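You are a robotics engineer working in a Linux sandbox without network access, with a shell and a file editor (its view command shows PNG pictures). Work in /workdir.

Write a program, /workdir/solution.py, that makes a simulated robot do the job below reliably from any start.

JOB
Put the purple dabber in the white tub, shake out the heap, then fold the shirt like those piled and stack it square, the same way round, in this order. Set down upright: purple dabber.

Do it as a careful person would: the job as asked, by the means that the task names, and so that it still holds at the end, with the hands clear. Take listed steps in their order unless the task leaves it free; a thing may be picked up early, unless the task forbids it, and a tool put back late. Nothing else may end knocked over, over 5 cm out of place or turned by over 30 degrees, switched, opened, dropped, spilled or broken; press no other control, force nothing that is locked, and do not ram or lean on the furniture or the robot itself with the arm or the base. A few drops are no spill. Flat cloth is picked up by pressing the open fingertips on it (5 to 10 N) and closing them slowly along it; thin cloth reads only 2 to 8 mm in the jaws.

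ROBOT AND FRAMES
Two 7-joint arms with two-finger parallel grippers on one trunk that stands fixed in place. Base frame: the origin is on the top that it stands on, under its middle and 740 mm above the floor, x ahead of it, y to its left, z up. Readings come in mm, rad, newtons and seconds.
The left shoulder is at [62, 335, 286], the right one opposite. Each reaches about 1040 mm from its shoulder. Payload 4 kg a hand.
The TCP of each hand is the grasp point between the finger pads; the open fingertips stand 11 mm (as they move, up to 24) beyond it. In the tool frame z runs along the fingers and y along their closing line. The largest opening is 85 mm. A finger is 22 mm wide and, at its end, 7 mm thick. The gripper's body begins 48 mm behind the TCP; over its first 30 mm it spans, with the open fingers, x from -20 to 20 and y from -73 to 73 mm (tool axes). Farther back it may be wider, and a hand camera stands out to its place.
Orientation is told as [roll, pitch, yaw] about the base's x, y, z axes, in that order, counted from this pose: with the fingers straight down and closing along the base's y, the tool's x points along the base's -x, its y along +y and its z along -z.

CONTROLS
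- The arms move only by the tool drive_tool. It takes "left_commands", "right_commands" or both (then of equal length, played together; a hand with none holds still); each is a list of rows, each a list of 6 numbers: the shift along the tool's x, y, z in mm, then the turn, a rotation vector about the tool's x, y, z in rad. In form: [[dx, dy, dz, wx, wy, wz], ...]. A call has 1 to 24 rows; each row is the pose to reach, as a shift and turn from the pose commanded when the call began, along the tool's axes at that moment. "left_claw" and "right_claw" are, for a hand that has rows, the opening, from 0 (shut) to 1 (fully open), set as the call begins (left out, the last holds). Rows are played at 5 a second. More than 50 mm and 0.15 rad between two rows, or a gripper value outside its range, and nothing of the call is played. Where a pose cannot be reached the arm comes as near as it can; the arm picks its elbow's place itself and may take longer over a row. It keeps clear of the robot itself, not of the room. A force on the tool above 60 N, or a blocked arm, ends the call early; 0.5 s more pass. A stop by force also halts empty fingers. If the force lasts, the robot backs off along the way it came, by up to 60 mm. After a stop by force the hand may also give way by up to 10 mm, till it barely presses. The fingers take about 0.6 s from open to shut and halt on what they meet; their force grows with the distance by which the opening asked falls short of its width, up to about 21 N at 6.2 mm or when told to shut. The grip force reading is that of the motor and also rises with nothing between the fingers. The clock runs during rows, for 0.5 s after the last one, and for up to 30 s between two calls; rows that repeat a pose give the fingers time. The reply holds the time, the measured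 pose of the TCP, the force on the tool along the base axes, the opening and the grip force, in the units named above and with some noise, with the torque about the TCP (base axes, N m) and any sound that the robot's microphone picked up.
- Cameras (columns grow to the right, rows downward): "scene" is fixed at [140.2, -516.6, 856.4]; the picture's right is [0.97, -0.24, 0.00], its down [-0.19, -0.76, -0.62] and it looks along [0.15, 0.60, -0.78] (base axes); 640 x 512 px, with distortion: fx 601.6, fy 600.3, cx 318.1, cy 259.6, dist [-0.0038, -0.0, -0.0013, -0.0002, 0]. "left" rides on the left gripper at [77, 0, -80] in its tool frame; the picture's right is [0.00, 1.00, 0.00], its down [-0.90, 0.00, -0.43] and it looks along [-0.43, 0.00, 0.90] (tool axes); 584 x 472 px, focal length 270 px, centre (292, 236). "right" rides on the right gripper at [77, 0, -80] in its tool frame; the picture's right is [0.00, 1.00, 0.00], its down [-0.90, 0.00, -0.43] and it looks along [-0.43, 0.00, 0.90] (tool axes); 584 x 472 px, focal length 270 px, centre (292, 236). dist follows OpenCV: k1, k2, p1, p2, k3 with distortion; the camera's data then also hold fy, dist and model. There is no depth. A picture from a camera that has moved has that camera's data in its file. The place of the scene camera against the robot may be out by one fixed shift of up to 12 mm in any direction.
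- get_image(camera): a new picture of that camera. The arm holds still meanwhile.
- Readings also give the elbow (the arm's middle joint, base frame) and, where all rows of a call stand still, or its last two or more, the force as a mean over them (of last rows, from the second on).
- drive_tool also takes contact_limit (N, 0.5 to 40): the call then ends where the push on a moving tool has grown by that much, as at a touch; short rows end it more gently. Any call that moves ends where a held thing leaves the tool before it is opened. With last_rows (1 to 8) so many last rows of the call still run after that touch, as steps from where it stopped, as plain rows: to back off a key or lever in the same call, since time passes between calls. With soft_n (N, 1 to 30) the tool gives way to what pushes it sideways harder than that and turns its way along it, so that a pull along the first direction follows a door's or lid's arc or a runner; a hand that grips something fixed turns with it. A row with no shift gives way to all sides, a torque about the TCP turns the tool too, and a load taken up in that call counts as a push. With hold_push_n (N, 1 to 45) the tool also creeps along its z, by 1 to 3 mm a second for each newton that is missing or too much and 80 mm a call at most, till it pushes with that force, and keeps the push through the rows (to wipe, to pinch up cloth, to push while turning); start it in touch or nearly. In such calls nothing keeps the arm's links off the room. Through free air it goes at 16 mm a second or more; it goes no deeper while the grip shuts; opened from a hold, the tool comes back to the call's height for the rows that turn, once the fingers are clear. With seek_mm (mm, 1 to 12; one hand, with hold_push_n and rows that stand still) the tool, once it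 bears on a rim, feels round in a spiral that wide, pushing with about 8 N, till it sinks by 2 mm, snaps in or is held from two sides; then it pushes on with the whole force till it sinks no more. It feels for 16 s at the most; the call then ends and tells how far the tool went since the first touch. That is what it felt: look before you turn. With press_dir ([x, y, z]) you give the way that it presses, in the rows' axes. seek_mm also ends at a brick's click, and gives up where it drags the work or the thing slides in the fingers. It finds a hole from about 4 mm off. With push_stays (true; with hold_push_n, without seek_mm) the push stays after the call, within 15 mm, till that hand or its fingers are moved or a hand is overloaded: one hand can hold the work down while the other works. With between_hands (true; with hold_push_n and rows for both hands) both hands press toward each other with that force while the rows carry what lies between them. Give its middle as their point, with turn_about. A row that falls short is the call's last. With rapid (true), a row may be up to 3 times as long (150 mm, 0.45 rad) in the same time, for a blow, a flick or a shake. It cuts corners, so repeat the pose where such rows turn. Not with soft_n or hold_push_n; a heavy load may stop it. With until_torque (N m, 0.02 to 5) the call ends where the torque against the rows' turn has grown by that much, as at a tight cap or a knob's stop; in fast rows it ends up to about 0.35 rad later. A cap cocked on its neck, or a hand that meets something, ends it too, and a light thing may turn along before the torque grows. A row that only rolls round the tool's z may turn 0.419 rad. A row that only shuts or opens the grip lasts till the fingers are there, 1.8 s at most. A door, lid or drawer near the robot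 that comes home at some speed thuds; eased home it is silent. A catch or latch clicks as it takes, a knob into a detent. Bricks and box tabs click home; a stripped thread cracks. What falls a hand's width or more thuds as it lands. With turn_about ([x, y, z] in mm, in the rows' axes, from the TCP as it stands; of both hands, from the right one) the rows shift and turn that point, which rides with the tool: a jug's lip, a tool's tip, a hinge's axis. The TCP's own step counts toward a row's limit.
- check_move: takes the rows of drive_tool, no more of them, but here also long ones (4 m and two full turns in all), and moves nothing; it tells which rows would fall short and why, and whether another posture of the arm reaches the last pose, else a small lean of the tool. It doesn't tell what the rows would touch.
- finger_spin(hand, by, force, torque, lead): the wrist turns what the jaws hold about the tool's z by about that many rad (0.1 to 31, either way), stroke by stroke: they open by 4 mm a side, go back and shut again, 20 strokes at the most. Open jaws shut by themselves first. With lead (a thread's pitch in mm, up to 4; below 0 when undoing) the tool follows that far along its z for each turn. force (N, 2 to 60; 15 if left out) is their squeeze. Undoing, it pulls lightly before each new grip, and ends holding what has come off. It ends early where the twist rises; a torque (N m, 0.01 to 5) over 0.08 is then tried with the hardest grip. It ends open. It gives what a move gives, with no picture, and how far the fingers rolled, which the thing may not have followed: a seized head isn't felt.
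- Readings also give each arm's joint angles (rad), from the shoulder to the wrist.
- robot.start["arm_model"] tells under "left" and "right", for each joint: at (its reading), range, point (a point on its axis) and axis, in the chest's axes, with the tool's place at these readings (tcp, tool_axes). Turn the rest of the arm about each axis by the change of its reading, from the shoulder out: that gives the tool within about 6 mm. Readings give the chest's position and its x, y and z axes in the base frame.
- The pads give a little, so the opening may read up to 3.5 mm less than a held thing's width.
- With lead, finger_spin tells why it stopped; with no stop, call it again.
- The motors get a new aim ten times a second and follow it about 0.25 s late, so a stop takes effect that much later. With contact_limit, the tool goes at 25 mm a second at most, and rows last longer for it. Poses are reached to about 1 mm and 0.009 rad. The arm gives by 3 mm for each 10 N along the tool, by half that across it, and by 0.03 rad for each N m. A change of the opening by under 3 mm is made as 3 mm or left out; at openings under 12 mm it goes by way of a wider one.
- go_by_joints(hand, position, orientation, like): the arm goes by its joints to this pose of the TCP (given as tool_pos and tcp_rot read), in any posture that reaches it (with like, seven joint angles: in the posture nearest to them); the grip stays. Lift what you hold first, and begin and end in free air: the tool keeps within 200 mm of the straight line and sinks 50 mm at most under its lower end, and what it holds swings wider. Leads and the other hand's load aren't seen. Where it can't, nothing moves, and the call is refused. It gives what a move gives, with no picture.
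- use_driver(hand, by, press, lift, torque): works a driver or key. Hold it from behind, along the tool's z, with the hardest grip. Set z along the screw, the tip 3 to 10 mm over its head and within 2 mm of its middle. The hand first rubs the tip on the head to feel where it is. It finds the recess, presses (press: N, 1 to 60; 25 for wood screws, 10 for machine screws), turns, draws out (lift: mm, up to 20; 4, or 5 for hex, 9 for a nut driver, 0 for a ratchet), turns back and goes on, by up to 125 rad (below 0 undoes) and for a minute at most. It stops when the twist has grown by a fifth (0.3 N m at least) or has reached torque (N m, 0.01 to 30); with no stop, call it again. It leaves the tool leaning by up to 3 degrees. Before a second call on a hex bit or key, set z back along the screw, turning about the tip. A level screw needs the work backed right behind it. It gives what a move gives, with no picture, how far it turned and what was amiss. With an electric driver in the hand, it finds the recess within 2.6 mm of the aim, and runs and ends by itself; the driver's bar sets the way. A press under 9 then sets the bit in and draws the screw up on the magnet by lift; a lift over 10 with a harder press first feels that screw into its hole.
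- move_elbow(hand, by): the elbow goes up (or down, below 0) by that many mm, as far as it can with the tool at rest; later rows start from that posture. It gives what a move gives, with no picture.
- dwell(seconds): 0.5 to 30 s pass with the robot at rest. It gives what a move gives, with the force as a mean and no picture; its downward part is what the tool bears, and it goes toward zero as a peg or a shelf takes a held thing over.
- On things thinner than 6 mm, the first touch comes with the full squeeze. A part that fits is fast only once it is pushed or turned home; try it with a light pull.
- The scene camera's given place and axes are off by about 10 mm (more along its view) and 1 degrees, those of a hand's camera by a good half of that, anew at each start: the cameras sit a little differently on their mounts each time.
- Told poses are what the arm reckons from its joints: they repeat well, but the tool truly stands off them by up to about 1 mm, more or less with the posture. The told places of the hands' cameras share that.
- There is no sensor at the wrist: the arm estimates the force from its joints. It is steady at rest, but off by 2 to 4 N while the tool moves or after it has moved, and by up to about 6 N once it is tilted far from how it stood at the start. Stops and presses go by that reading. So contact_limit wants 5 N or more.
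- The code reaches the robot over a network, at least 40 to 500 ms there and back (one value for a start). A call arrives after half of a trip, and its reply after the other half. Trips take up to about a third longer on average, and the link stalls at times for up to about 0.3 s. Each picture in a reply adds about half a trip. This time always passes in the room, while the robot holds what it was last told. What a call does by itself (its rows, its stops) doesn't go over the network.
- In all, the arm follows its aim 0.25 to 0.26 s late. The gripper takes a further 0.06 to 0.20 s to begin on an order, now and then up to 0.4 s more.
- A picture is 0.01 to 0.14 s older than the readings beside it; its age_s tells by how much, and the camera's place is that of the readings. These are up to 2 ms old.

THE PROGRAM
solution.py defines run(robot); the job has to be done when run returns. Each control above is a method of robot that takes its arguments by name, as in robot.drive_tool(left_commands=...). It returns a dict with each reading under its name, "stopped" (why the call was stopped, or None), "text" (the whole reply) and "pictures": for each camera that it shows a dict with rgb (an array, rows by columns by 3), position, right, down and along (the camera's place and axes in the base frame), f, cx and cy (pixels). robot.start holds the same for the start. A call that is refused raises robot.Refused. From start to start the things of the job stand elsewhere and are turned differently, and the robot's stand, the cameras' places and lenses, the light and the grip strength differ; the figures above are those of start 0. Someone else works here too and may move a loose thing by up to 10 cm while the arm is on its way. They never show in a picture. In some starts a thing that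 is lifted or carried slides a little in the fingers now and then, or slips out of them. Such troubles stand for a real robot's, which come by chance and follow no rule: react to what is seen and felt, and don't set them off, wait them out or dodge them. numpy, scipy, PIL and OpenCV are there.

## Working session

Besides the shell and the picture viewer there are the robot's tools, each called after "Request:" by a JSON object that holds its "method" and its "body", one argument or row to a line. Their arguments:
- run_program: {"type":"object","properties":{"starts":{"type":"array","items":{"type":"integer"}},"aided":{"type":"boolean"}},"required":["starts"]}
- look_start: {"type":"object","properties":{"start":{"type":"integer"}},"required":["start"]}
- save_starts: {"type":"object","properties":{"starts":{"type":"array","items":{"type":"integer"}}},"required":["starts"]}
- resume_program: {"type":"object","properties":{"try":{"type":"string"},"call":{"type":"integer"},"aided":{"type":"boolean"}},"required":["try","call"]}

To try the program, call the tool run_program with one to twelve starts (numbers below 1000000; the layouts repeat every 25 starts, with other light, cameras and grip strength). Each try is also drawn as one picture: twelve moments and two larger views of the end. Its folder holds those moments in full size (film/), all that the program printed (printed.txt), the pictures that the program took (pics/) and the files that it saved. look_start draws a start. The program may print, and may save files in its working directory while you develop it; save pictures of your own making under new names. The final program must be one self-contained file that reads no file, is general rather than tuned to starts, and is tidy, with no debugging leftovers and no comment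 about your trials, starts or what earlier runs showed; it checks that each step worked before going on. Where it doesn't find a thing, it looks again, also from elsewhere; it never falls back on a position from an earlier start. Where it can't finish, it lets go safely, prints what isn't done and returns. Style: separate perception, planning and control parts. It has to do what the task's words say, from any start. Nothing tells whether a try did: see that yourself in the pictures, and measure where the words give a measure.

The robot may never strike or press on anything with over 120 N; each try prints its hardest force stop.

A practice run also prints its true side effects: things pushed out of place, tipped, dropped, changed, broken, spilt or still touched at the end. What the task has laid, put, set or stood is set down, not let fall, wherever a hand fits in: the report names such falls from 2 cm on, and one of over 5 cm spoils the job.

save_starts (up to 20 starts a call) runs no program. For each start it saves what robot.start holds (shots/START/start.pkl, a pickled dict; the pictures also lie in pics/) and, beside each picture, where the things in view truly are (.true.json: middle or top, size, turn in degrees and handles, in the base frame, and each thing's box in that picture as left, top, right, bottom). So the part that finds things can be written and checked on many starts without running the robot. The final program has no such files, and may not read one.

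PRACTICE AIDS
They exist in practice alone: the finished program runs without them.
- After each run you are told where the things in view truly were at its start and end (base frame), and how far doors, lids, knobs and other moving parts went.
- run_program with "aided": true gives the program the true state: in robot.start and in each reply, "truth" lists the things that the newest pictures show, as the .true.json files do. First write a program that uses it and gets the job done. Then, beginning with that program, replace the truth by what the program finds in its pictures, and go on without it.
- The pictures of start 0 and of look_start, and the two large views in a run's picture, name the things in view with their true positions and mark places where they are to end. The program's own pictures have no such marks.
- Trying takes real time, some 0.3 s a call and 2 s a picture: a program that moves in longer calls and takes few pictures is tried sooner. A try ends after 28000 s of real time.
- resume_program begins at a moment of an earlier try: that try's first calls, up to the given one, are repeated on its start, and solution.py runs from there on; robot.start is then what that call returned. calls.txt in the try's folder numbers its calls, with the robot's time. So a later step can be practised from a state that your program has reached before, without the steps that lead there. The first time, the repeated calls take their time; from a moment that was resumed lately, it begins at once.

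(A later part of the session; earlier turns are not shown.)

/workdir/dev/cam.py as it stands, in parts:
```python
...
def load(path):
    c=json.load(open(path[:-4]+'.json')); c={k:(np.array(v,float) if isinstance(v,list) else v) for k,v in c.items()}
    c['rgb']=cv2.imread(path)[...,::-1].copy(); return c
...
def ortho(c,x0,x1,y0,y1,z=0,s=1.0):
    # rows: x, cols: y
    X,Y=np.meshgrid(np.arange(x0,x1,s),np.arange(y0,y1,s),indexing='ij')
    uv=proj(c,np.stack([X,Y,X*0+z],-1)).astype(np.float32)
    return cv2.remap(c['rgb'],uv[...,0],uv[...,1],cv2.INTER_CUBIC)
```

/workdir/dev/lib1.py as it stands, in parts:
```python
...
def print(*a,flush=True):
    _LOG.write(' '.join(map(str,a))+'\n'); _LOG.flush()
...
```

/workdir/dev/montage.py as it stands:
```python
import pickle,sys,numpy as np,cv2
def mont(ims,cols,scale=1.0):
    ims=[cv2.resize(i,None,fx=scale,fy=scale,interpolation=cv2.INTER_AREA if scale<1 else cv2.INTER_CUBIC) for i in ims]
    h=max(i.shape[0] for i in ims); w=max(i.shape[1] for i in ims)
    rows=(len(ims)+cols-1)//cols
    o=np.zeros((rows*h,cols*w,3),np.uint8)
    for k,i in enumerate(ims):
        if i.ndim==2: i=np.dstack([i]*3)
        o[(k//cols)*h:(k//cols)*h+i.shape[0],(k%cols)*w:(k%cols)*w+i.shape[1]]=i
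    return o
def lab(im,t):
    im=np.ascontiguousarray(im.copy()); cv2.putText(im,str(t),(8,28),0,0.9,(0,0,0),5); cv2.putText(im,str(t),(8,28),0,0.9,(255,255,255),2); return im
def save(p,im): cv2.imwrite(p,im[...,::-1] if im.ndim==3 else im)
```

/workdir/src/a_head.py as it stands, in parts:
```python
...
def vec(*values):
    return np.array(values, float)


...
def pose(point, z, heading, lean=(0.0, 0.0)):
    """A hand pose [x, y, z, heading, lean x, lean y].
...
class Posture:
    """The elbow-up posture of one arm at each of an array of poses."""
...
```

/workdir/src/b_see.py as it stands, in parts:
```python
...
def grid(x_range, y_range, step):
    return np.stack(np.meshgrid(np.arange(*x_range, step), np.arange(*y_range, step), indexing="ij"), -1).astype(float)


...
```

View /workdir/viz/s.png

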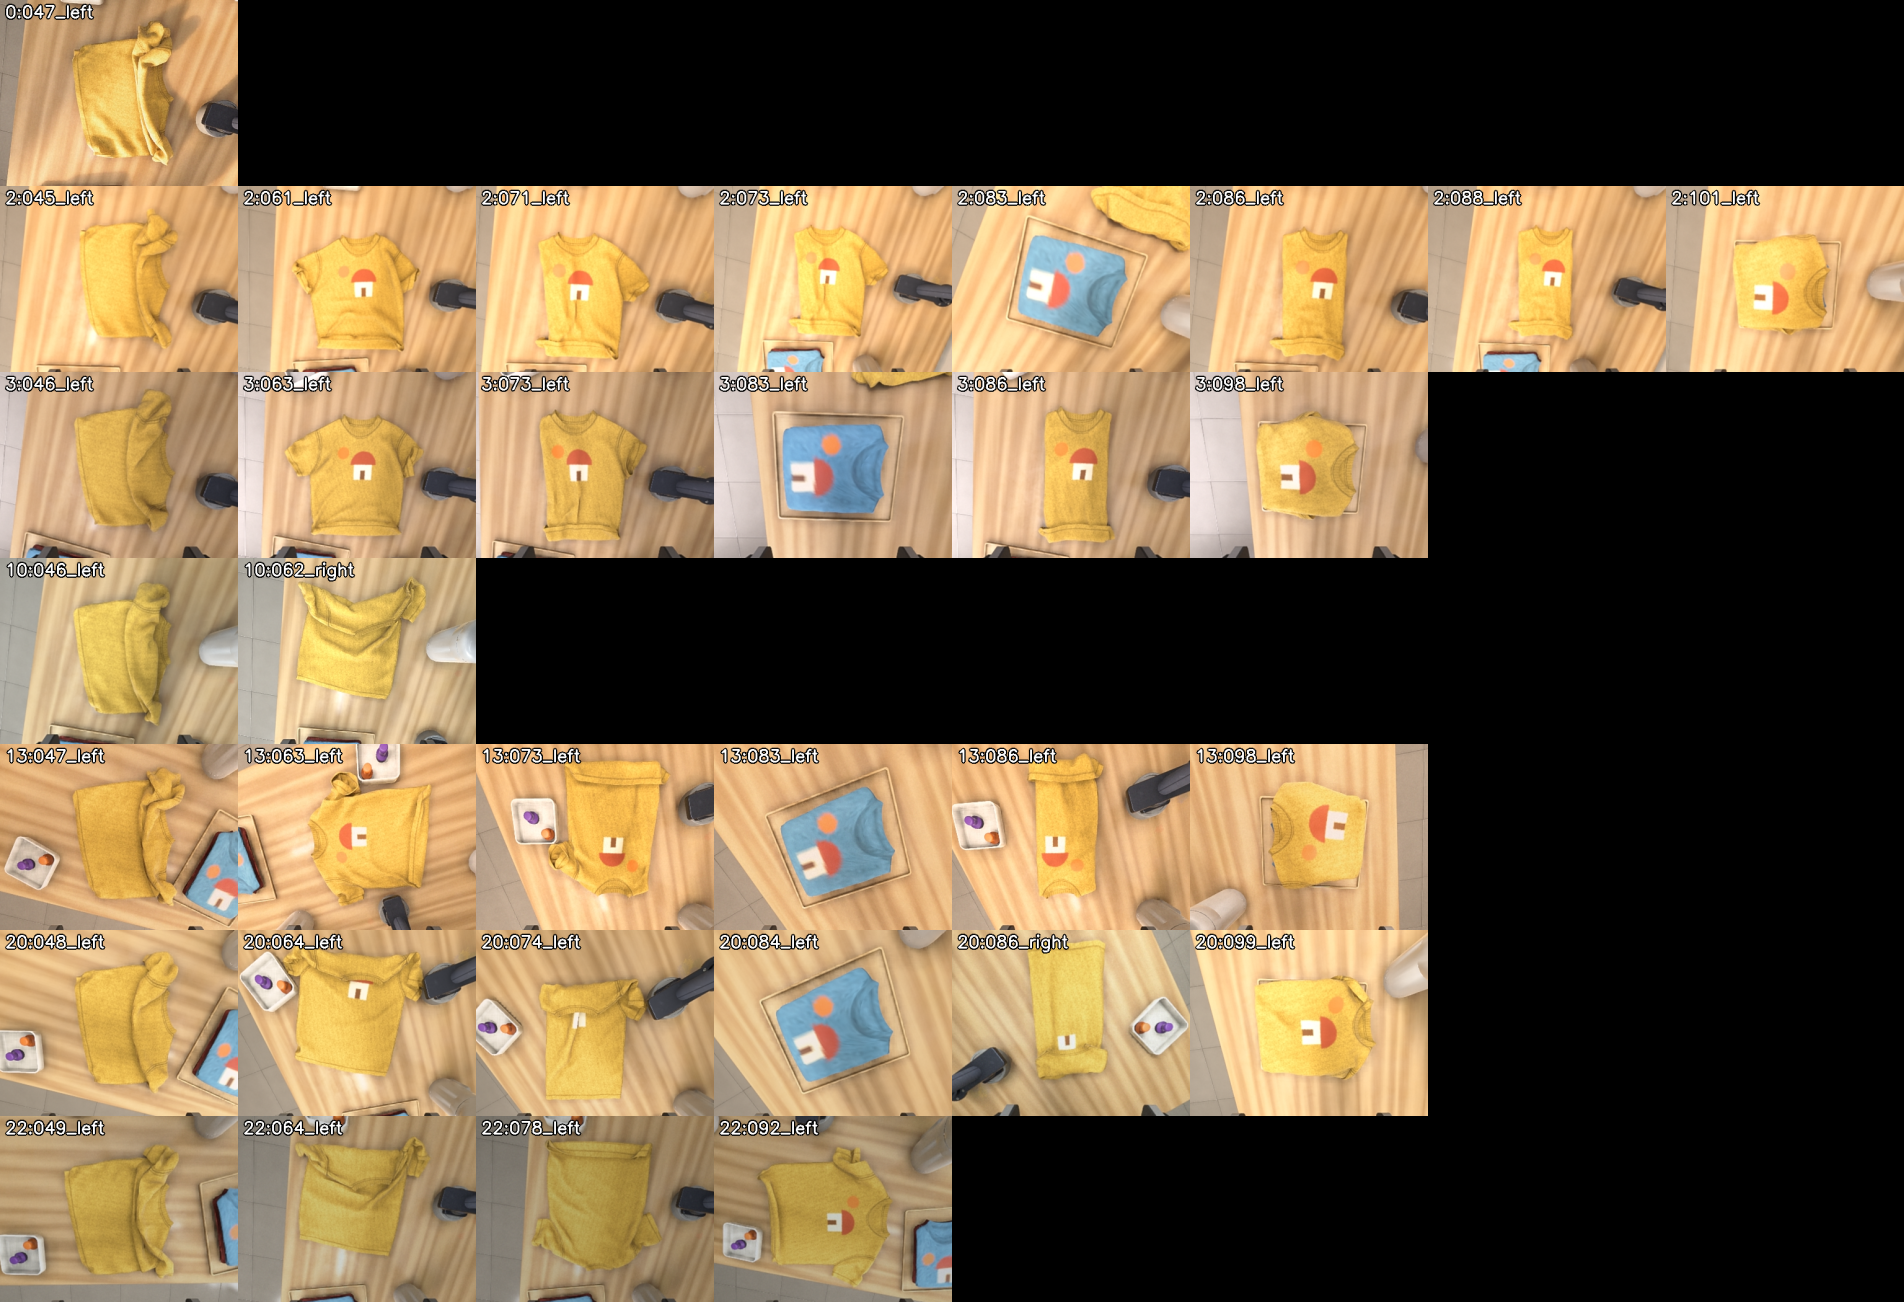

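```bash
cd /workdir/dev && python3 - <<'E'
from montage import *
ims=[]
for s,n in ((2,'045_left'),(2,'061_left'),(2,'071_left'),(3,'046_left'),(3,'063_left'),(13,'063_left')):
    ims.append(lab(cv2.resize(cv2.imread(f'/workdir/runs/025_start{s}/pics/{n}.png')[20:290,150:440,::-1],None,fx=2.2,fy=2.2,interpolation=cv2.INTER_CUBIC),f'{s}:{n}'))
save('/workdir/viz/s.png',mont(ims,3))
E
for s in 3 13 20 22 10; do echo == $s; grep -A1 "see_shirt get_image" ../runs/025_start$s/log.txt | grep truth | cut -c10-300; grep "set_jaws<pinch" ../runs/025_start$s/log.txt | cut -c1-150; done
```

```text
== 3
{'centre': [197, -120, 32], 'corners': [[292, -163, 2], [254, -36, 3], [113, -70, 7], [170, -221, 14]], 'top_z': 111, 'own_corners': [[225, -80, 1], [207, -143, 1], [193, -208, 1], [173, -51, 1]], 'lies_open': 0.19, 'neck': [194, -162, 34]}
{'centre': [234, 1, 13], 'corners': [[426, -79, 4], [314, 192, 11], [119, 159, 10], [203, -190, 10]], 'top_z': 50, 'own_corners': [[305, 188, 5], [416, -78, 2], [226, -173, 1], [135, 136, 18]], 'lies_open': 0.55, 'neck': [162, -54, 2]}
{'centre': [256, 43, 6], 'corners': [[469, -41, 8], [386, 233, 19], [83, 191, 13], [66, -87, 6]], 'top_z': 32, 'own_corners': [[370, 221, 14], [95, 176, 11], [92, -85, 23], [474, -16, 25]], 'lies_open': 0.8, 'neck': [274, -144, 2]}
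{'centre': [249, 43, 8], 'corners': [[388, -113, 2], [328, 234, 30], [106, 196, 13], [79, -93, 8]], 'top_z': 37, 'own_corners': [[349, 195, 2], [118, 182, 12], [107, -88, 19], [287, -40, 6]], 'lies_open': 0.62, 'neck': [296, -138, 2]}
{'centre': [258, 43, 9], 'corners': [[364, -124, 11], [337, 221, 6], [108, 192, 14], [201, -149, 12]], 'top_z': 37, 'own_corners': [[349, 199, 2], [110, 189, 3], [317, -41, 6], [276, -41, 6]], 'lies_open': 0.48, 'neck': [278, -139, 2]}
{'centre': [401, 392, 54], 'corners': [[500, 296, 51], [496, 495, 49], [299, 511, 37], [291, 300, 44]], 'top_z': 81, 'own_corners': [[371, 266, 2], [371, 491, 15], [322, 394, 50], [349, 352, 53]], 'lies_open': 0.37, 'neck': [281, 396, 47]}
#26 set_jaws<pinch<hang_by_corners t=64.6 (152s cpu 5) L(171 -28 25) w5.2 F(-3 0 8) j3=-0.3 R(181 -212 26) w5.2 F(0 1 11) j3=-0.5  
#37 set_jaws<pinch<hang_by_hem t=97.8 (385s cpu 8) L(301 166 26) w6.8 F(-4 -0 11) j3=0.0 R(404 -65 26) w3.9 F(-0 1 10) j3=-0.2  
#48 set_jaws<pinch<fold_under t=133.5 (609s cpu 8) L(319 212 28) w6.0 F(-3 1 16) j3=-2.3 R(363 -93 26) w5.7 F(-0 0 12) j3=0.2  
#56 set_jaws<pinch<fold_under t=156.0 (777s cpu 9) L(156 182 30) w6.0 F(-4 3 19) j3=-0.6 R(212 -122 26) w3.9 F(-2 1 14) j3=0.0  
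#66 set_jaws<pinch<stack t=180.7 (902s cpu 10) L(176 70 28) w5.2 F(2 5 14) j3=0.1 R(326 95 28) w3.6 F(0 -2 9) j3=0.2  
== 13
{'centre': [220, -171, 32], 'corners': [[324, -176, 2], [242, -72, 3], [124, -155, 7], [232, -274, 14]], 'top_z': 111, 'own_corners': [[231, -124, 1], [237, -189, 1], [248, -255, 1], [173, -116, 1]], 'lies_open': 0.19, 'neck': [233, -211, 34]}
{'centre': [309, 194, 14], 'corners': [[498, 104, 6], [458, 341, 27], [122, 245, 9], [232, -11, 6]], 'top_z': 52, 'own_corners': [[489, 108, 2], [235, -2, 3], [139, 221, 1], [434, 307, 20]], 'lies_open': 0.57, 'neck': [244, 254, 2]}
{'centre': [241, 1, 7], 'corners': [[444, 50, 16], [78, 167, 18], [42, -108, 15], [329, -215, 13]], 'top_z': 37, 'own_corners': [[81, -86, 5], [314, -196, 7], [444, 50, 16], [86, 160, 20]], 'lies_open': 0.76, 'neck': [307, 171, 2]}
{'centre': [246, 1, 8], 'corners': [[444, 48, 20], [183, 195, 13], [58, -99, 3], [316, -206, 17]], 'top_z': 32, 'own_corners': [[58, -99, 3], [302, -189, 7], [444, 48, 20], [236, 101, 5]], 'lies_open': 0.64, 'neck': [289, 177, 2]}
{'centre': [229, 8, 10], 'corners': [[371, 150, 18], [203, 191, 18], [80, -113, 2], [252, -186, 14]], 'top_z': 37, 'own_corners': [[80, -113, 2], [222, -138, 6], [220, 121, 5], [253, 93, 7]], 'lies_open': 0.43, 'neck': [300, 172, 2]}
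{'centre': [346, 477, 57], 'corners': [[458, 539, 67], [287, 614, 25], [240, 365, 56], [430, 361, 54]], 'top_z': 88, 'own_corners': [[299, 358, 39], [328, 555, 21], [251, 524, 47], [278, 437, 52]], 'lies_open': 0.33, 'neck': [243, 507, 47]}
#26 set_jaws<pinch<hang_by_corners t=64.5 (165s cpu 5) L(161 -89 24) w5.2 F(3 0 6) j3=-0.6 R(236 -252 29) w6.4 F(-4 2 20) j3=0.0  
#38 set_jaws<pinch<hang_by_hem t=96.5 (363s cpu 7) L(472 120 26) w4.4 F(-1 -1 10) j3=-0.6 R(247 15 26) w4.8 F(1 0 11) j3=-0.6  
#49 set_jaws<pinch<fold_under t=131.6 (569s cpu 8) L(196 162 28) w4.0 F(2 -1 13) j3=0.0 R(109 -117 28) w6.4 F(-0 -1 20) j3=-0.6  
#57 set_jaws<pinch<fold_under t=154.4 (724s cpu 8) L(346 133 26) w3.6 F(0 1 13) j3=0.3 R(246 -159 28) w6.8 F(0 -0 18) j3=-0.1  
#67 set_jaws<pinch<stack t=178.9 (870s cpu 9) L(271 -55 28) w4.0 F(1 -1 11) j3=-0.0 R(146 1 28) w3.6 F(0 0 12) j3=0.2  
== 20
{'centre': [220, -208, 32], 'corners': [[305, -266, 2], [290, -135, 3], [146, -144, 7], [176, -302, 14]], 'top_z': 111, 'own_corners': [[254, -173, 1], [225, -232, 1], [200, -294, 1], [208, -136, 1]], 'lies_open': 0.19, 'neck': [209, -249, 34]}
{'centre': [310, 134, 12], 'corners': [[496, 48, 8], [482, 244, 4], [123, 167, 13], [227, -61, 2]], 'top_z': 45, 'own_corners': [[494, 57, 2], [229, -59, 12], [149, 150, 6], [457, 223, 22]], 'lies_open': 0.55, 'neck': [252, 202, 2]}
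{'centre': [253, -52, 6], 'corners': [[493, 43, 6], [232, 208, 2], [36, -96, 19], [402, -220, 9]], 'top_z': 39, 'own_corners': [[493, 43, 6], [232, 208, 2], [78, -46, 18], [367, -217, 10]], 'lies_open': 0.78, 'neck': [202, -96, 6]}
{'centre': [245, -43, 9], 'corners': [[457, 78, 11], [244, 203, 2], [48, -85, 24], [283, -199, 13]], 'top_z': 43, 'own_corners': [[404, 108, 1], [244, 203, 2], [90, -47, 18], [228, -132, 12]], 'lies_open': 0.59, 'neck': [230, -94, 29]}
{'centre': [247, -47, 10], 'corners': [[446, 83, 7], [275, 188, 12], [92, -112, 11], [278, -196, 20]], 'top_z': 42, 'own_corners': [[399, 109, 2], [314, 159, 1], [180, -139, 1], [224, -129, 12]], 'lies_open': 0.48, 'neck': [216, -89, 20]}
{'centre': [303, 427, 52], 'corners': [[433, 513, 64], [196, 560, 17], [146, 378, 42], [416, 313, 64]], 'top_z': 80, 'own_corners': [[315, 362, 50], [333, 529, 42], [250, 517, 51], [259, 387, 56]], 'lies_open': 0.42, 'neck': [149, 431, 22]}
#26 set_jaws<pinch<hang_by_corners t=68.8 (123s cpu 4) L(208 -113 25) w3.9 F(-1 2 11) j3=-0.6 R(191 -290 27) w4.8 F(1 -1 11) j3=-0.0  
#38 set_jaws<pinch<hang_by_hem t=110.2 (386s cpu 7) L(414 244 29) w3.1 F(-2 -3 18) j3=-0.4 R(179 185 27) w2.8 F(2 -1 12) j3=-0.5  
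#49 set_jaws<pinch<fold_under t=145.0 (641s cpu 8) L(425 68 26) w3.9 F(-1 0 12) j3=-0.5 R(283 -175 29) w3.9 F(0 -2 22) j3=0.2  
#57 set_jaws<pinch<fold_under t=169.4 (802s cpu 8) L(284 154 26) w8.1 F(0 1 16) j3=-0.3 R(124 -98 28) w6.4 F(-2 -1 22) j3=-0.1  
#67 set_jaws<pinch<stack t=195.6 (948s cpu 9) L(226 70 28) w4.8 F(0 0 16) j3=-0.2 R(363 -10 28) w4.8 F(-1 -2 14) j3=0.1  
== 22
{'centre': [203, -142, 32], 'corners': [[306, -132, 2], [211, -41, 3], [105, -139, 7], [229, -242, 14]], 'top_z': 111, 'own_corners': [[207, -93, 1], [222, -157, 1], [243, -220, 1], [148, -94, 1]], 'lies_open': 0.19, 'neck': [221, -179, 34]}
{'centre': [307, 135, 12], 'corners': [[470, -6, 4], [486, 254, 9], [135, 232, 16], [182, -53, 12]], 'top_z': 52, 'own_corners': [[467, 4, 2], [182, -53, 12], [146, 208, 3], [457, 223, 13]], 'lies_open': 0.6, 'neck': [273, 224, 2]}
{'centre': [298, -6, 8], 'corners': [[487, -96, 5], [457, 183, 20], [156, 195, 2], [102, -126, 3]], 'top_z': 42, 'own_corners': [[457, 180, 9], [156, 195, 2], [123, -112, 20], [470, -71, 12]], 'lies_open': 0.68, 'neck': [256, -17, 6]}
{'centre': [280, 62, 6], 'corners': [[457, -101, 9], [472, 211, 9], [49, 120, 3], [155, -139, 18]], 'top_z': 39, 'own_corners': [[449, -88, 33], [163, -113, 10], [62, 125, 1], [460, 211, 10]], 'lies_open': 0.82, 'neck': [239, 257, 2]}
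{'centre': [283, 70, 6], 'corners': [[462, -91, 12], [494, 218, 10], [70, 135, 9], [190, -162, 4]], 'top_z': 38, 'own_corners': [[195, -160, 14], [460, -90, 2], [494, 218, 10], [83, 132, 1]], 'lies_open': 0.87, 'neck': [249, 264, 3]}
#26 set_jaws<pinch<hang_by_corners t=67.6 (141s cpu 5) L(130 -72 25) w5.6 F(1 0 6) j3=-0.4 R(227 -225 27) w4.4 F(2 -2 13) j3=-0.2  
#39 set_jaws<pinch<hang_by_hem t=109.1 (375s cpu 8) L(458 239 29) w6.4 F(-1 -2 16) j3=-0.2 R(176 229 27) w4.0 F(0 -2 10) j3=-0.3  
#50 set_jaws<pinch<hang_by_hem t=140.2 (541s cpu 11) L(442 174 27) w3.2 F(-2 -3 11) j3=0.2 R(175 181 26) w3.6 F(2 -0 7) j3=-0.6  
#61 set_jaws<pinch<hang_by_hem t=170.5 (706s cpu 14) L(174 -125 29) w5.2 F(2 2 12) j3=-0.0 R(437 -81 27) w6.4 F(-3 2 11) j3=-0.9  
== 10
{'centre': [248, -492, 32], 'corners': [[338, -544, 2], [313, -415, 3], [170, -434, 7], [211, -589, 14]], 'top_z': 111, 'own_corners': [[280, -455, 1], [255, -516, 1], [235, -579, 1], [232, -421, 1]], 'lies_open': 0.19, 'neck': [241, -533, 34]}
{'centre': [273, -243, 13], 'corners': [[467, -321, 12], [350, -59, 5], [143, -72, 14], [244, -435, 1]], 'top_z': 54, 'own_corners': [[342, -65, 2], [459, -324, 6], [259, -419, 7], [176, -87, 1]], 'lies_open': 0.54, 'neck': [195, -300, 2]}
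{'centre': [331, -329, 9], 'corners': [[515, -427, 8], [497, -148, 19], [192, -133, 2], [150, -461, 4]], 'top_z': 43, 'own_corners': [[501, -153, 9], [192, -133, 2], [163, -452, 12], [499, -395, 7]], 'lies_open': 0.64, 'neck': [278, -339, 16]}
#26 set_jaws<pinch<hang_by_corners t=70.2 (129s cpu 4) L(241 -395 26) w3.3 F(-0 2 6) j3=-1.1 R(220 -585 25) w4.5 F(-1 2 13) j3=0.7  
#37 set_jaws<pinch<hang_by_hem t=106.8 (394s cpu 7) L(166 -83 29) w5.7 F(3 0 15) j3=-1.0 R(246 -402 29) w3.3 F(2 2 17) j3=1.0  
```

View /workdir/viz/s.png

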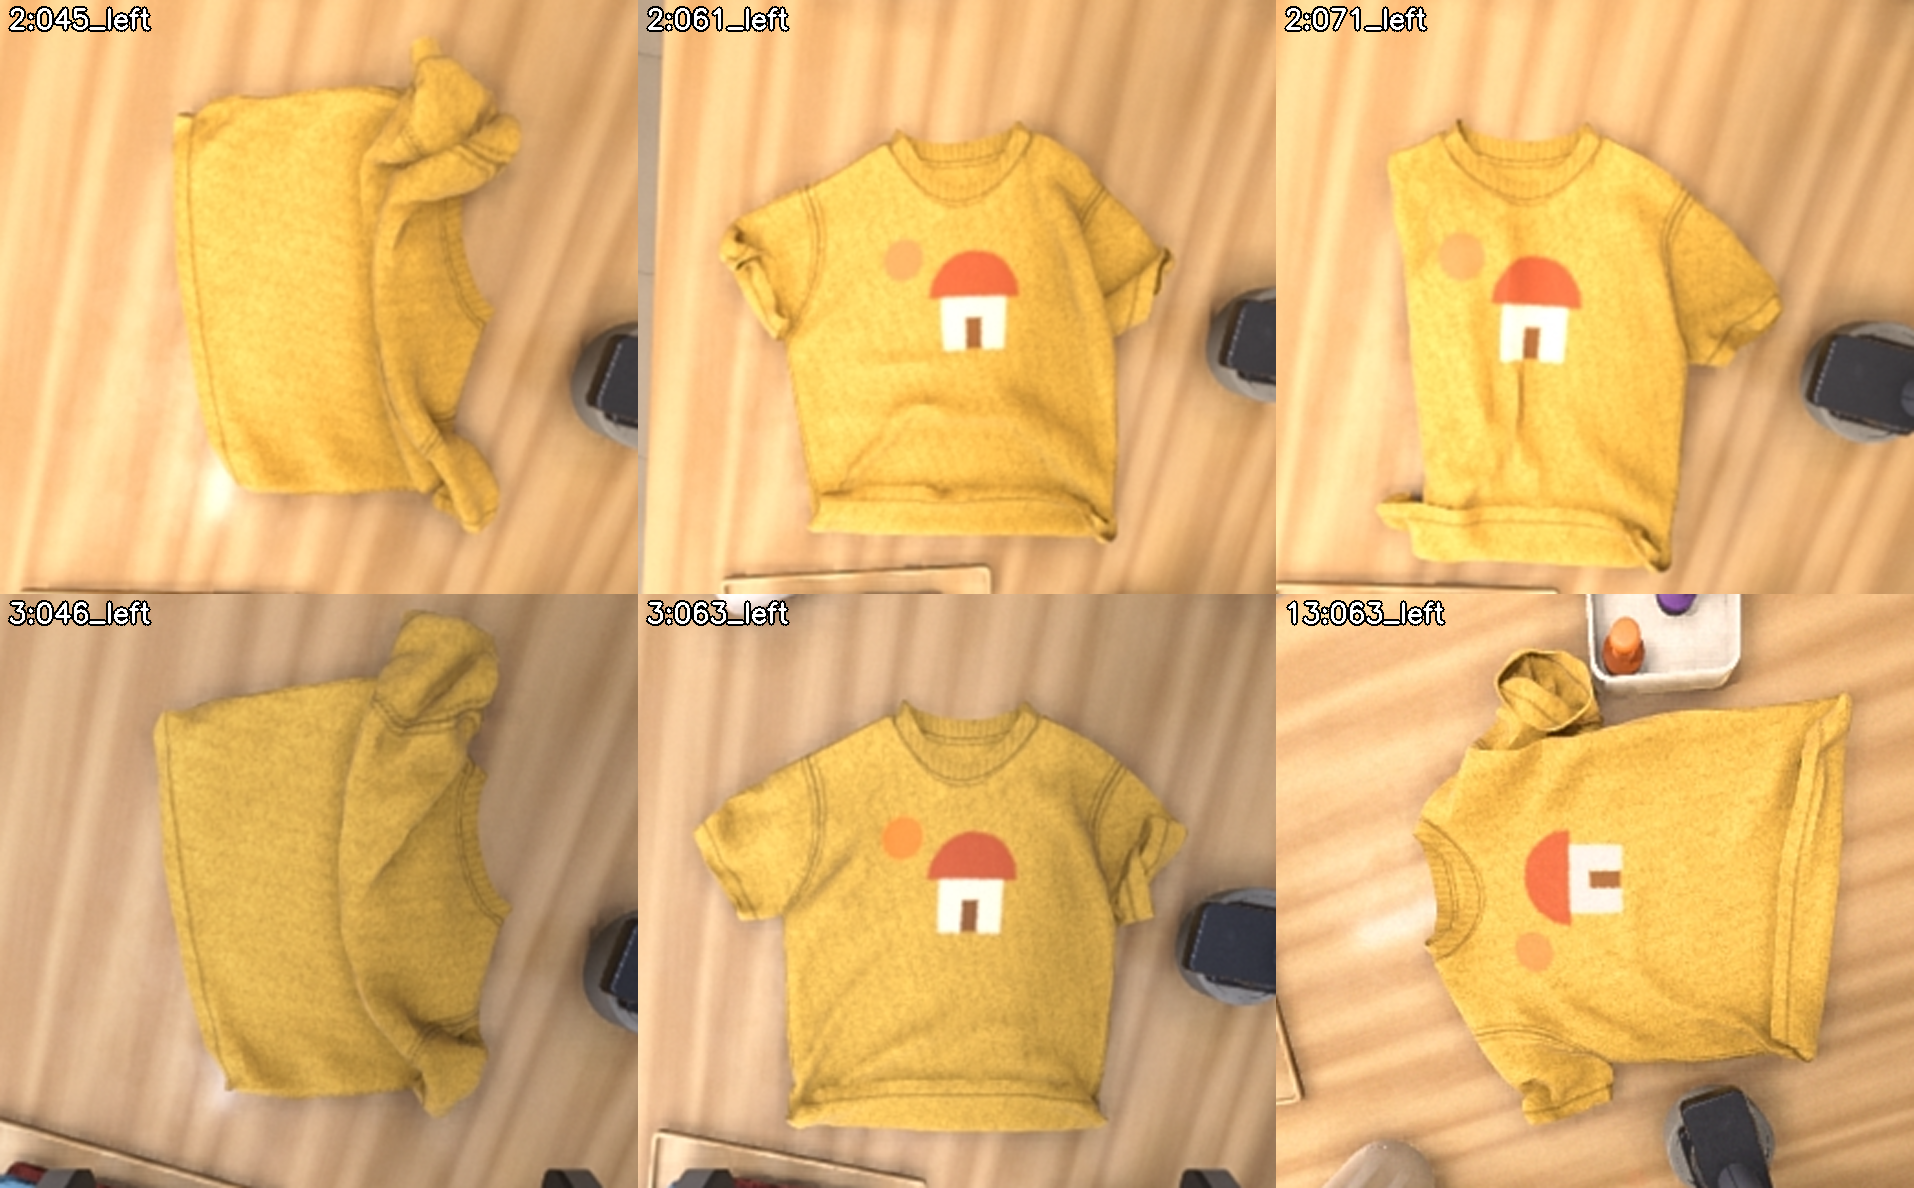

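```bash
cd /workdir && grep -v "truth\|camera_shift" runs/025_start14/log.txt | cut -c1-330 | sed -n 12,50p; cat dev/cam.py
```

```text
  find_dabber 0.0s -> None
survey Block(frame=Frame(origin=array([  0., 260.]), heading=0), size=(np.float64(936.0), np.float64(1320.0)), top=0, cut=False) Block(frame=Frame(origin=array([ 328., -280.]), heading=56), size=(115.0, 115.0), top=54.0, cut=np.False_) Block(frame=Frame(origin=array([283., 447.]), heading=-3.6136245727539062), size=(229.65390014
#7 travel<look<locate t=23.5 (27s cpu 2) L(400 100 224) w85.1 F(-1 2 2) j3=-0.2 R(264 -281 228) w85.1 F(-1 -0 0) j3=-0.1  
#8 picture<look<locate<see_tub get_image {'camera': 'right'}
  find_tub 0.2s -> Block(frame=Frame(origin=array([ 328., -280.]), heading=60), size=(115.0, 115.0), top=54.0, cut=np.False_)
  find_dabber 0.0s -> None
#9 travel<look<locate t=28.1 (32s cpu 2) L(398 628 224) w85.1 F(-1 1 2) j3=0.2 R(279 247 191) w85.1 F(-0 -1 1) j3=-0.6  
#10 picture<look<locate<move_dabber get_image {'camera': 'right'}
  find_dabber 0.1s -> Dabber(place=array([345., 247.]), lying=None, cut=False)
  plan_dabber_grip 0.4s -> ('right', np.float64(-45.0), np.float64(-75.94252421182222), np.float64(0.0))
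#11 travel<move_dabber<put_dabber_in_tub t=31.5 (37s cpu 2) L(398 628 224) w85.1 F(-1 1 2) j3=0.2 R(344 247 94) w85.1 F(-1 -0 1) j3=-0.4  
#12 picture<move_dabber<put_dabber_in_tub<run get_image {'camera': 'right'}
  find_dabber 0.1s -> Dabber(place=array([345., 247.]), lying=None, cut=False)
#13 move_dabber<put_dabber_in_tub<run t=32.6 (39s cpu 3) L(398 628 224) w85.1 F(-1 1 2) j3=0.2 R(344 247 50) w60.4 F(1 -0 0) j3=-0.4  
#14 set_jaws<move_dabber<put_dabber_in_tub t=34.0 (41s cpu 3) L(398 628 224) w85.1 F(-1 1 2) j3=0.2 R(343 246 48) w21.7 F(1 -1 0) j3=-0.4  
#15 move_dabber<put_dabber_in_tub<run t=36.7 (45s cpu 3) L(399 311 224) w85.1 F(-0 2 1) j3=-0.0 R(337 -69 62) w0.0 F(0 0 1) j3=-0.4 stopped in row 11 (right hand): the held thing left the tool; the commanded pose is now the measured one ['stopped in row 11 (right hand): the held thing left the tool; the commanded pose is now the
#16 set_jaws<let_go<put_dabber_in_tub t=37.9 (47s cpu 3) L(399 311 224) w60.4 F(-0 2 1) j3=-0.0 R(337 -69 63) w60.0 F(0 0 1) j3=-0.4  
#17 let_go<put_dabber_in_tub<run t=38.9 (47s cpu 3) L(399 311 294) w60.4 F(-0 0 3) j3=-0.0 R(337 -69 133) w60.0 F(1 1 -0) j3=-0.4  
#18 travel<look<locate t=43.6 (52s cpu 3) L(265 -280 228) w85.1 F(-2 0 2) j3=-0.3 R(400 -660 224) w84.7 F(0 0 -0) j3=-0.2  
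#19 picture<look<locate<see_tub get_image {'camera': 'left'}
  find_tub 0.2s -> Block(frame=Frame(origin=array([ 328., -280.]), heading=60), size=(115.0, 115.0), top=54.0, cut=np.False_)
  find_dabber 0.1s -> Dabber(place=array([352., -15.]), lying=280, cut=False)
#20 travel<look<locate t=46.6 (57s cpu 3) L(275 -25 193) w85.1 F(-1 -1 2) j3=-0.3 R(400 -405 224) w84.7 F(1 -1 0) j3=-0.3  
#21 picture<look<locate<move_dabber get_image {'camera': 'left'}
  find_dabber 0.1s -> Dabber(place=array([356., -18.]), lying=290, cut=False)
  plan_dabber_grip 0.4s -> ('right', np.float64(-75.0), np.float64(-75.01154620812922), np.float64(0.0))
#22 travel<move_dabber<put_dabber_in_tub t=50.9 (63s cpu 3) L(400 362 224) w85.1 F(-1 -1 3) j3=0.1 R(355 -17 94) w84.7 F(0 -0 1) j3=-0.4  
#23 picture<move_dabber<put_dabber_in_tub<run get_image {'camera': 'right'}
  find_dabber 0.1s -> Dabber(place=array([357., -19.]), lying=280, cut=False)
#24 set_jaws<let_go<put_dabber_in_tub t=52.3 (66s cpu 4) L(400 362 224) w60.4 F(-1 -1 3) j3=0.1 R(355 -18 94) w60.0 F(0 0 1) j3=-0.4  
#25 let_go<put_dabber_in_tub<run t=53.2 (67s cpu 4) L(400 361 294) w60.4 F(-1 -0 2) j3=0.1 R(355 -19 164) w60.0 F(0 1 -0) j3=-0.4  
#26 travel<look<locate t=58.8 (72s cpu 4) L(265 -280 228) w85.1 F(-2 1 3) j3=-0.3 R(400 -660 224) w84.7 F(-0 0 1) j3=-0.1  
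#27 picture<look<locate<see_tub get_image {'camera': 'left'}
  find_tub 0.2s -> Block(frame=Frame(origin=array([ 328., -280.]), heading=60), size=(115.0, 115.0), top=54.0, cut=np.False_)
  find_dabber 0.1s -> Dabber(place=array([353., -14.]), lying=280, cut=False)
#28 travel<look<locate t=61.9 (77s cpu 4) L(292 -18 193) w85.1 F(0 -0 2) j3=-0.3 R(400 -398 224) w84.7 F(0 -2 0) j3=-0.2  
#29 picture<look<locate<move_dabber get_image {'camera': 'left'}
  find_dabber 0.1s -> Dabber(place=array([356., -19.]), lying=290, cut=False)
  plan_dabber_grip 0.5s -> ('right', np.float64(-75.0), np.float64(-75.37634938837866), np.float64(0.0))
import json,numpy as np,cv2,glob
def load(path):
    c=json.load(open(path[:-4]+'.json')); c={k:(np.array(v,float) if isinstance(v,list) else v) for k,v in c.items()}
    c['rgb']=cv2.imread(path)[...,::-1].copy(); return c
def proj(c,P):
    d=np.asarray(P,float)-c['position']; z=d@c['along']
    return np.stack([c['cx']+c['f']*(d@c['right'])/z,c['cy']+c.get('fy',c['f'])*(d@c['down'])/z],-1)
def back(c,uv,z=0):
    uv=np.asarray(uv,float); d=c['along']+(uv[...,:1]-c['cx'])/c['f']*c['right']+(uv[...,1:]-c['cy'])/c.get('fy',c['f'])*c['down']
    return c['position']+d*((z-c['position'][2])/d[...,2:])
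def ortho(c,x0,x1,y0,y1,z=0,s=1.0):
    # rows: x, cols: y
    X,Y=np.meshgrid(np.arange(x0,x1,s),np.arange(y0,y1,s),indexing='ij')
    uv=proj(c,np.stack([X,Y,X*0+z],-1)).astype(np.float32)
    return cv2.remap(c['rgb'],uv[...,0],uv[...,1],cv2.INTER_CUBIC)
```

```bash
cd /workdir/dev && python3 - <<'E'
from cam import *; from montage import *; from t3 import grid
import glob
ims=[]
for k in (1,2,3,5,7,8,9,12,14,16,20,22):
    f=glob.glob(f'/workdir/shots/{k}/pics/*scene.png')[0]
    ims.append(lab(grid(ortho(load(f),-500,150,-600,600,0,2.5),-500,-600,2.5),str(k)))
save('/workdir/viz/t.png',mont(ims,4))
E
```

```text
(no output)
```

View /workdir/viz/t.png

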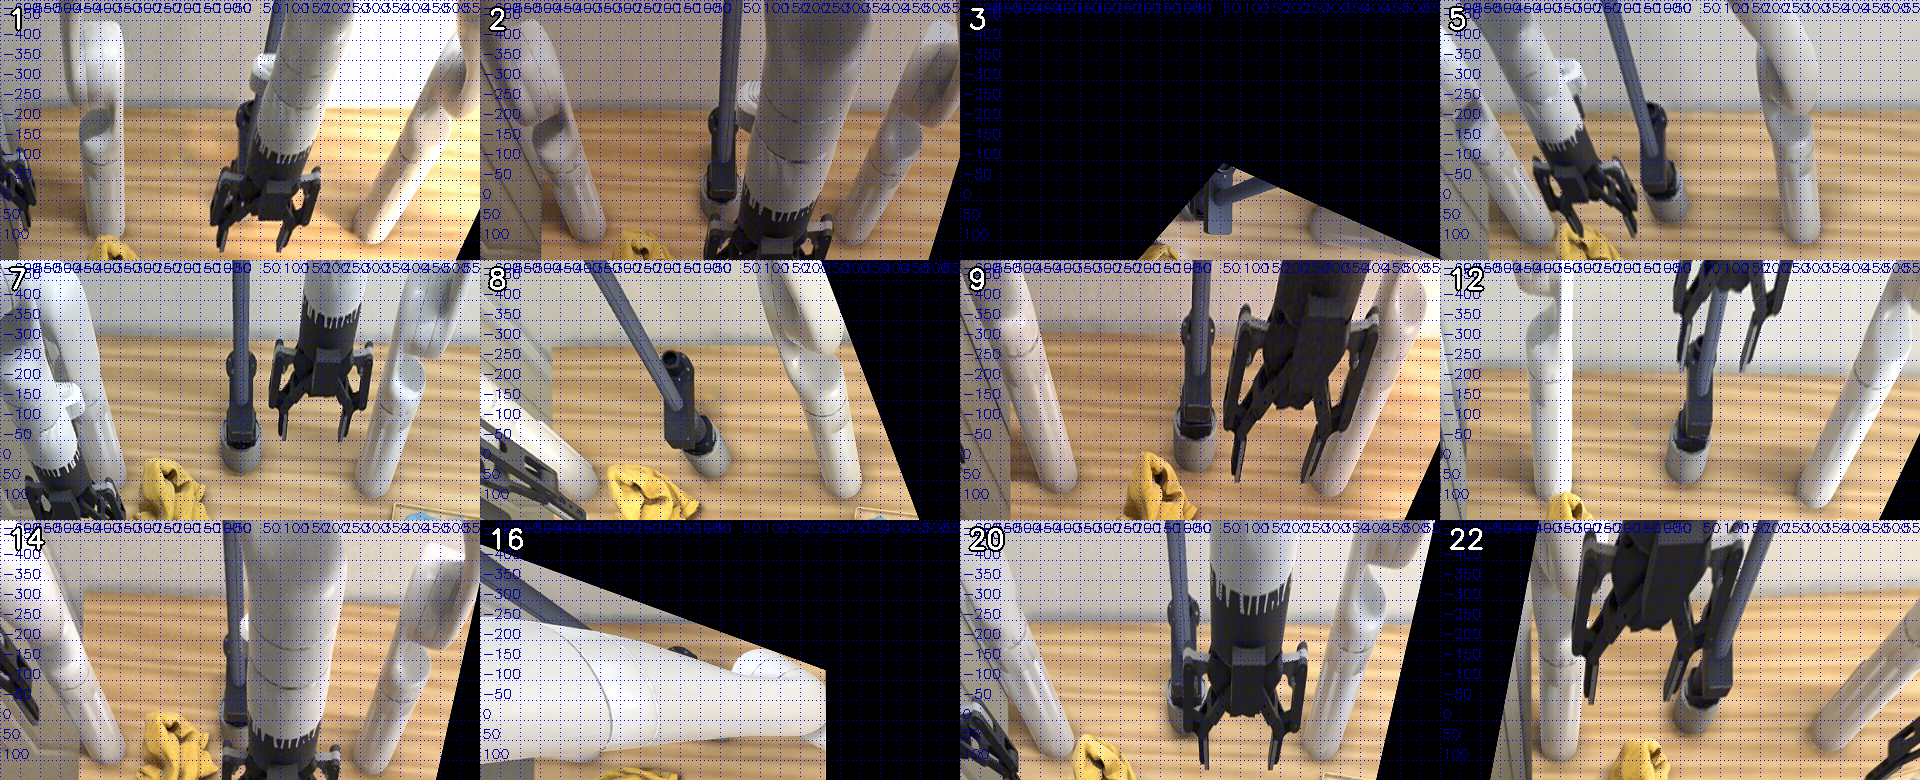

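```bash
cd /workdir/dev && python3 - <<'E'
exec(open('/workdir/src/a_head.py').read())
np.set_printoptions(precision=0,suppress=True)
for s,p in ((1,(160,-268,332)),(5,(131,-208,329)),(7,(111,-173,255)),(2,(139,-207,327))):
    for lean in (-10.5,0):
        P=Posture('right',pose(vec(*p[:2])+(4,0),p[2]-24,0,(lean,0))); print(s,lean,P.wrist,P.elbow,P.span.round())
from cam import *; from montage import *; from t3 import grid
import glob
ims=[]
for k in (1,2,5,7,8,12,14,20):
    f=glob.glob(f'/workdir/shots/{k}/pics/*scene.png')[0]
    ims.append(lab(grid(ortho(load(f),-500,900,-1400,0,-740,3),-500,-1400,3),str(k)))
save('/workdir/viz/t.png',mont(ims,4))
E
cat t3.py | head -12; ls ../runs/025_start1; ls ../runs/025_start1/pics | head -30
```

```text
1 -10.5 [ 103. -268.  636.] [ -77. -526.  632.] 358.0
1 0 [ 164. -268.  642.] [-106. -429.  660.] 376.0
5 -10.5 [  74. -208.  633.] [  38. -519.  661.] 368.0
5 0 [ 135. -208.  638.] [ -29. -474.  671.] 380.0
7 -10.5 [  54. -173.  559.] [  65. -460.  686.] 315.0
7 0 [ 115. -173.  564.] [  19. -446.  689.] 324.0
2 -10.5 [  82. -207.  631.] [  27. -515.  663.] 367.0
2 0 [ 143. -207.  636.] [ -32. -466.  674.] 381.0
from cam import *; from montage import *
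def grid(im,x0,y0,s,step=50):
    im=im.copy()
    for x in range(int(np.ceil(x0/step))*step,int(x0+im.shape[0]*s),step):
        r=int((x-x0)/s); im[r,::4]=(0,0,255); cv2.putText(im,str(x),(2,r-2),0,0.45,(0,0,160),1)
    for y in range(int(np.ceil(y0/step))*step,int(y0+im.shape[1]*s),step):
        r=int((y-y0)/s); im[::4,r]=(0,0,255); cv2.putText(im,str(y),(r+2,12),0,0.45,(0,0,160),1)
    return im
if __name__=='__main__':
    c=load('runs/008_start0/pics/049_left.png')
    a=grid(ortho(c,100,600,-220,280,5,0.6),100,-220,0.6)
    c=load('runs/004_start0/pics/003_left.png')
calls.txt
film
film.png
log.txt
pics
printed.txt
solution.py
000_left.json
000_left.png
000_right.json
000_right.png
000_scene.json
000_scene.png
005_left.json
005_left.png
006_right.json
006_right.png
```

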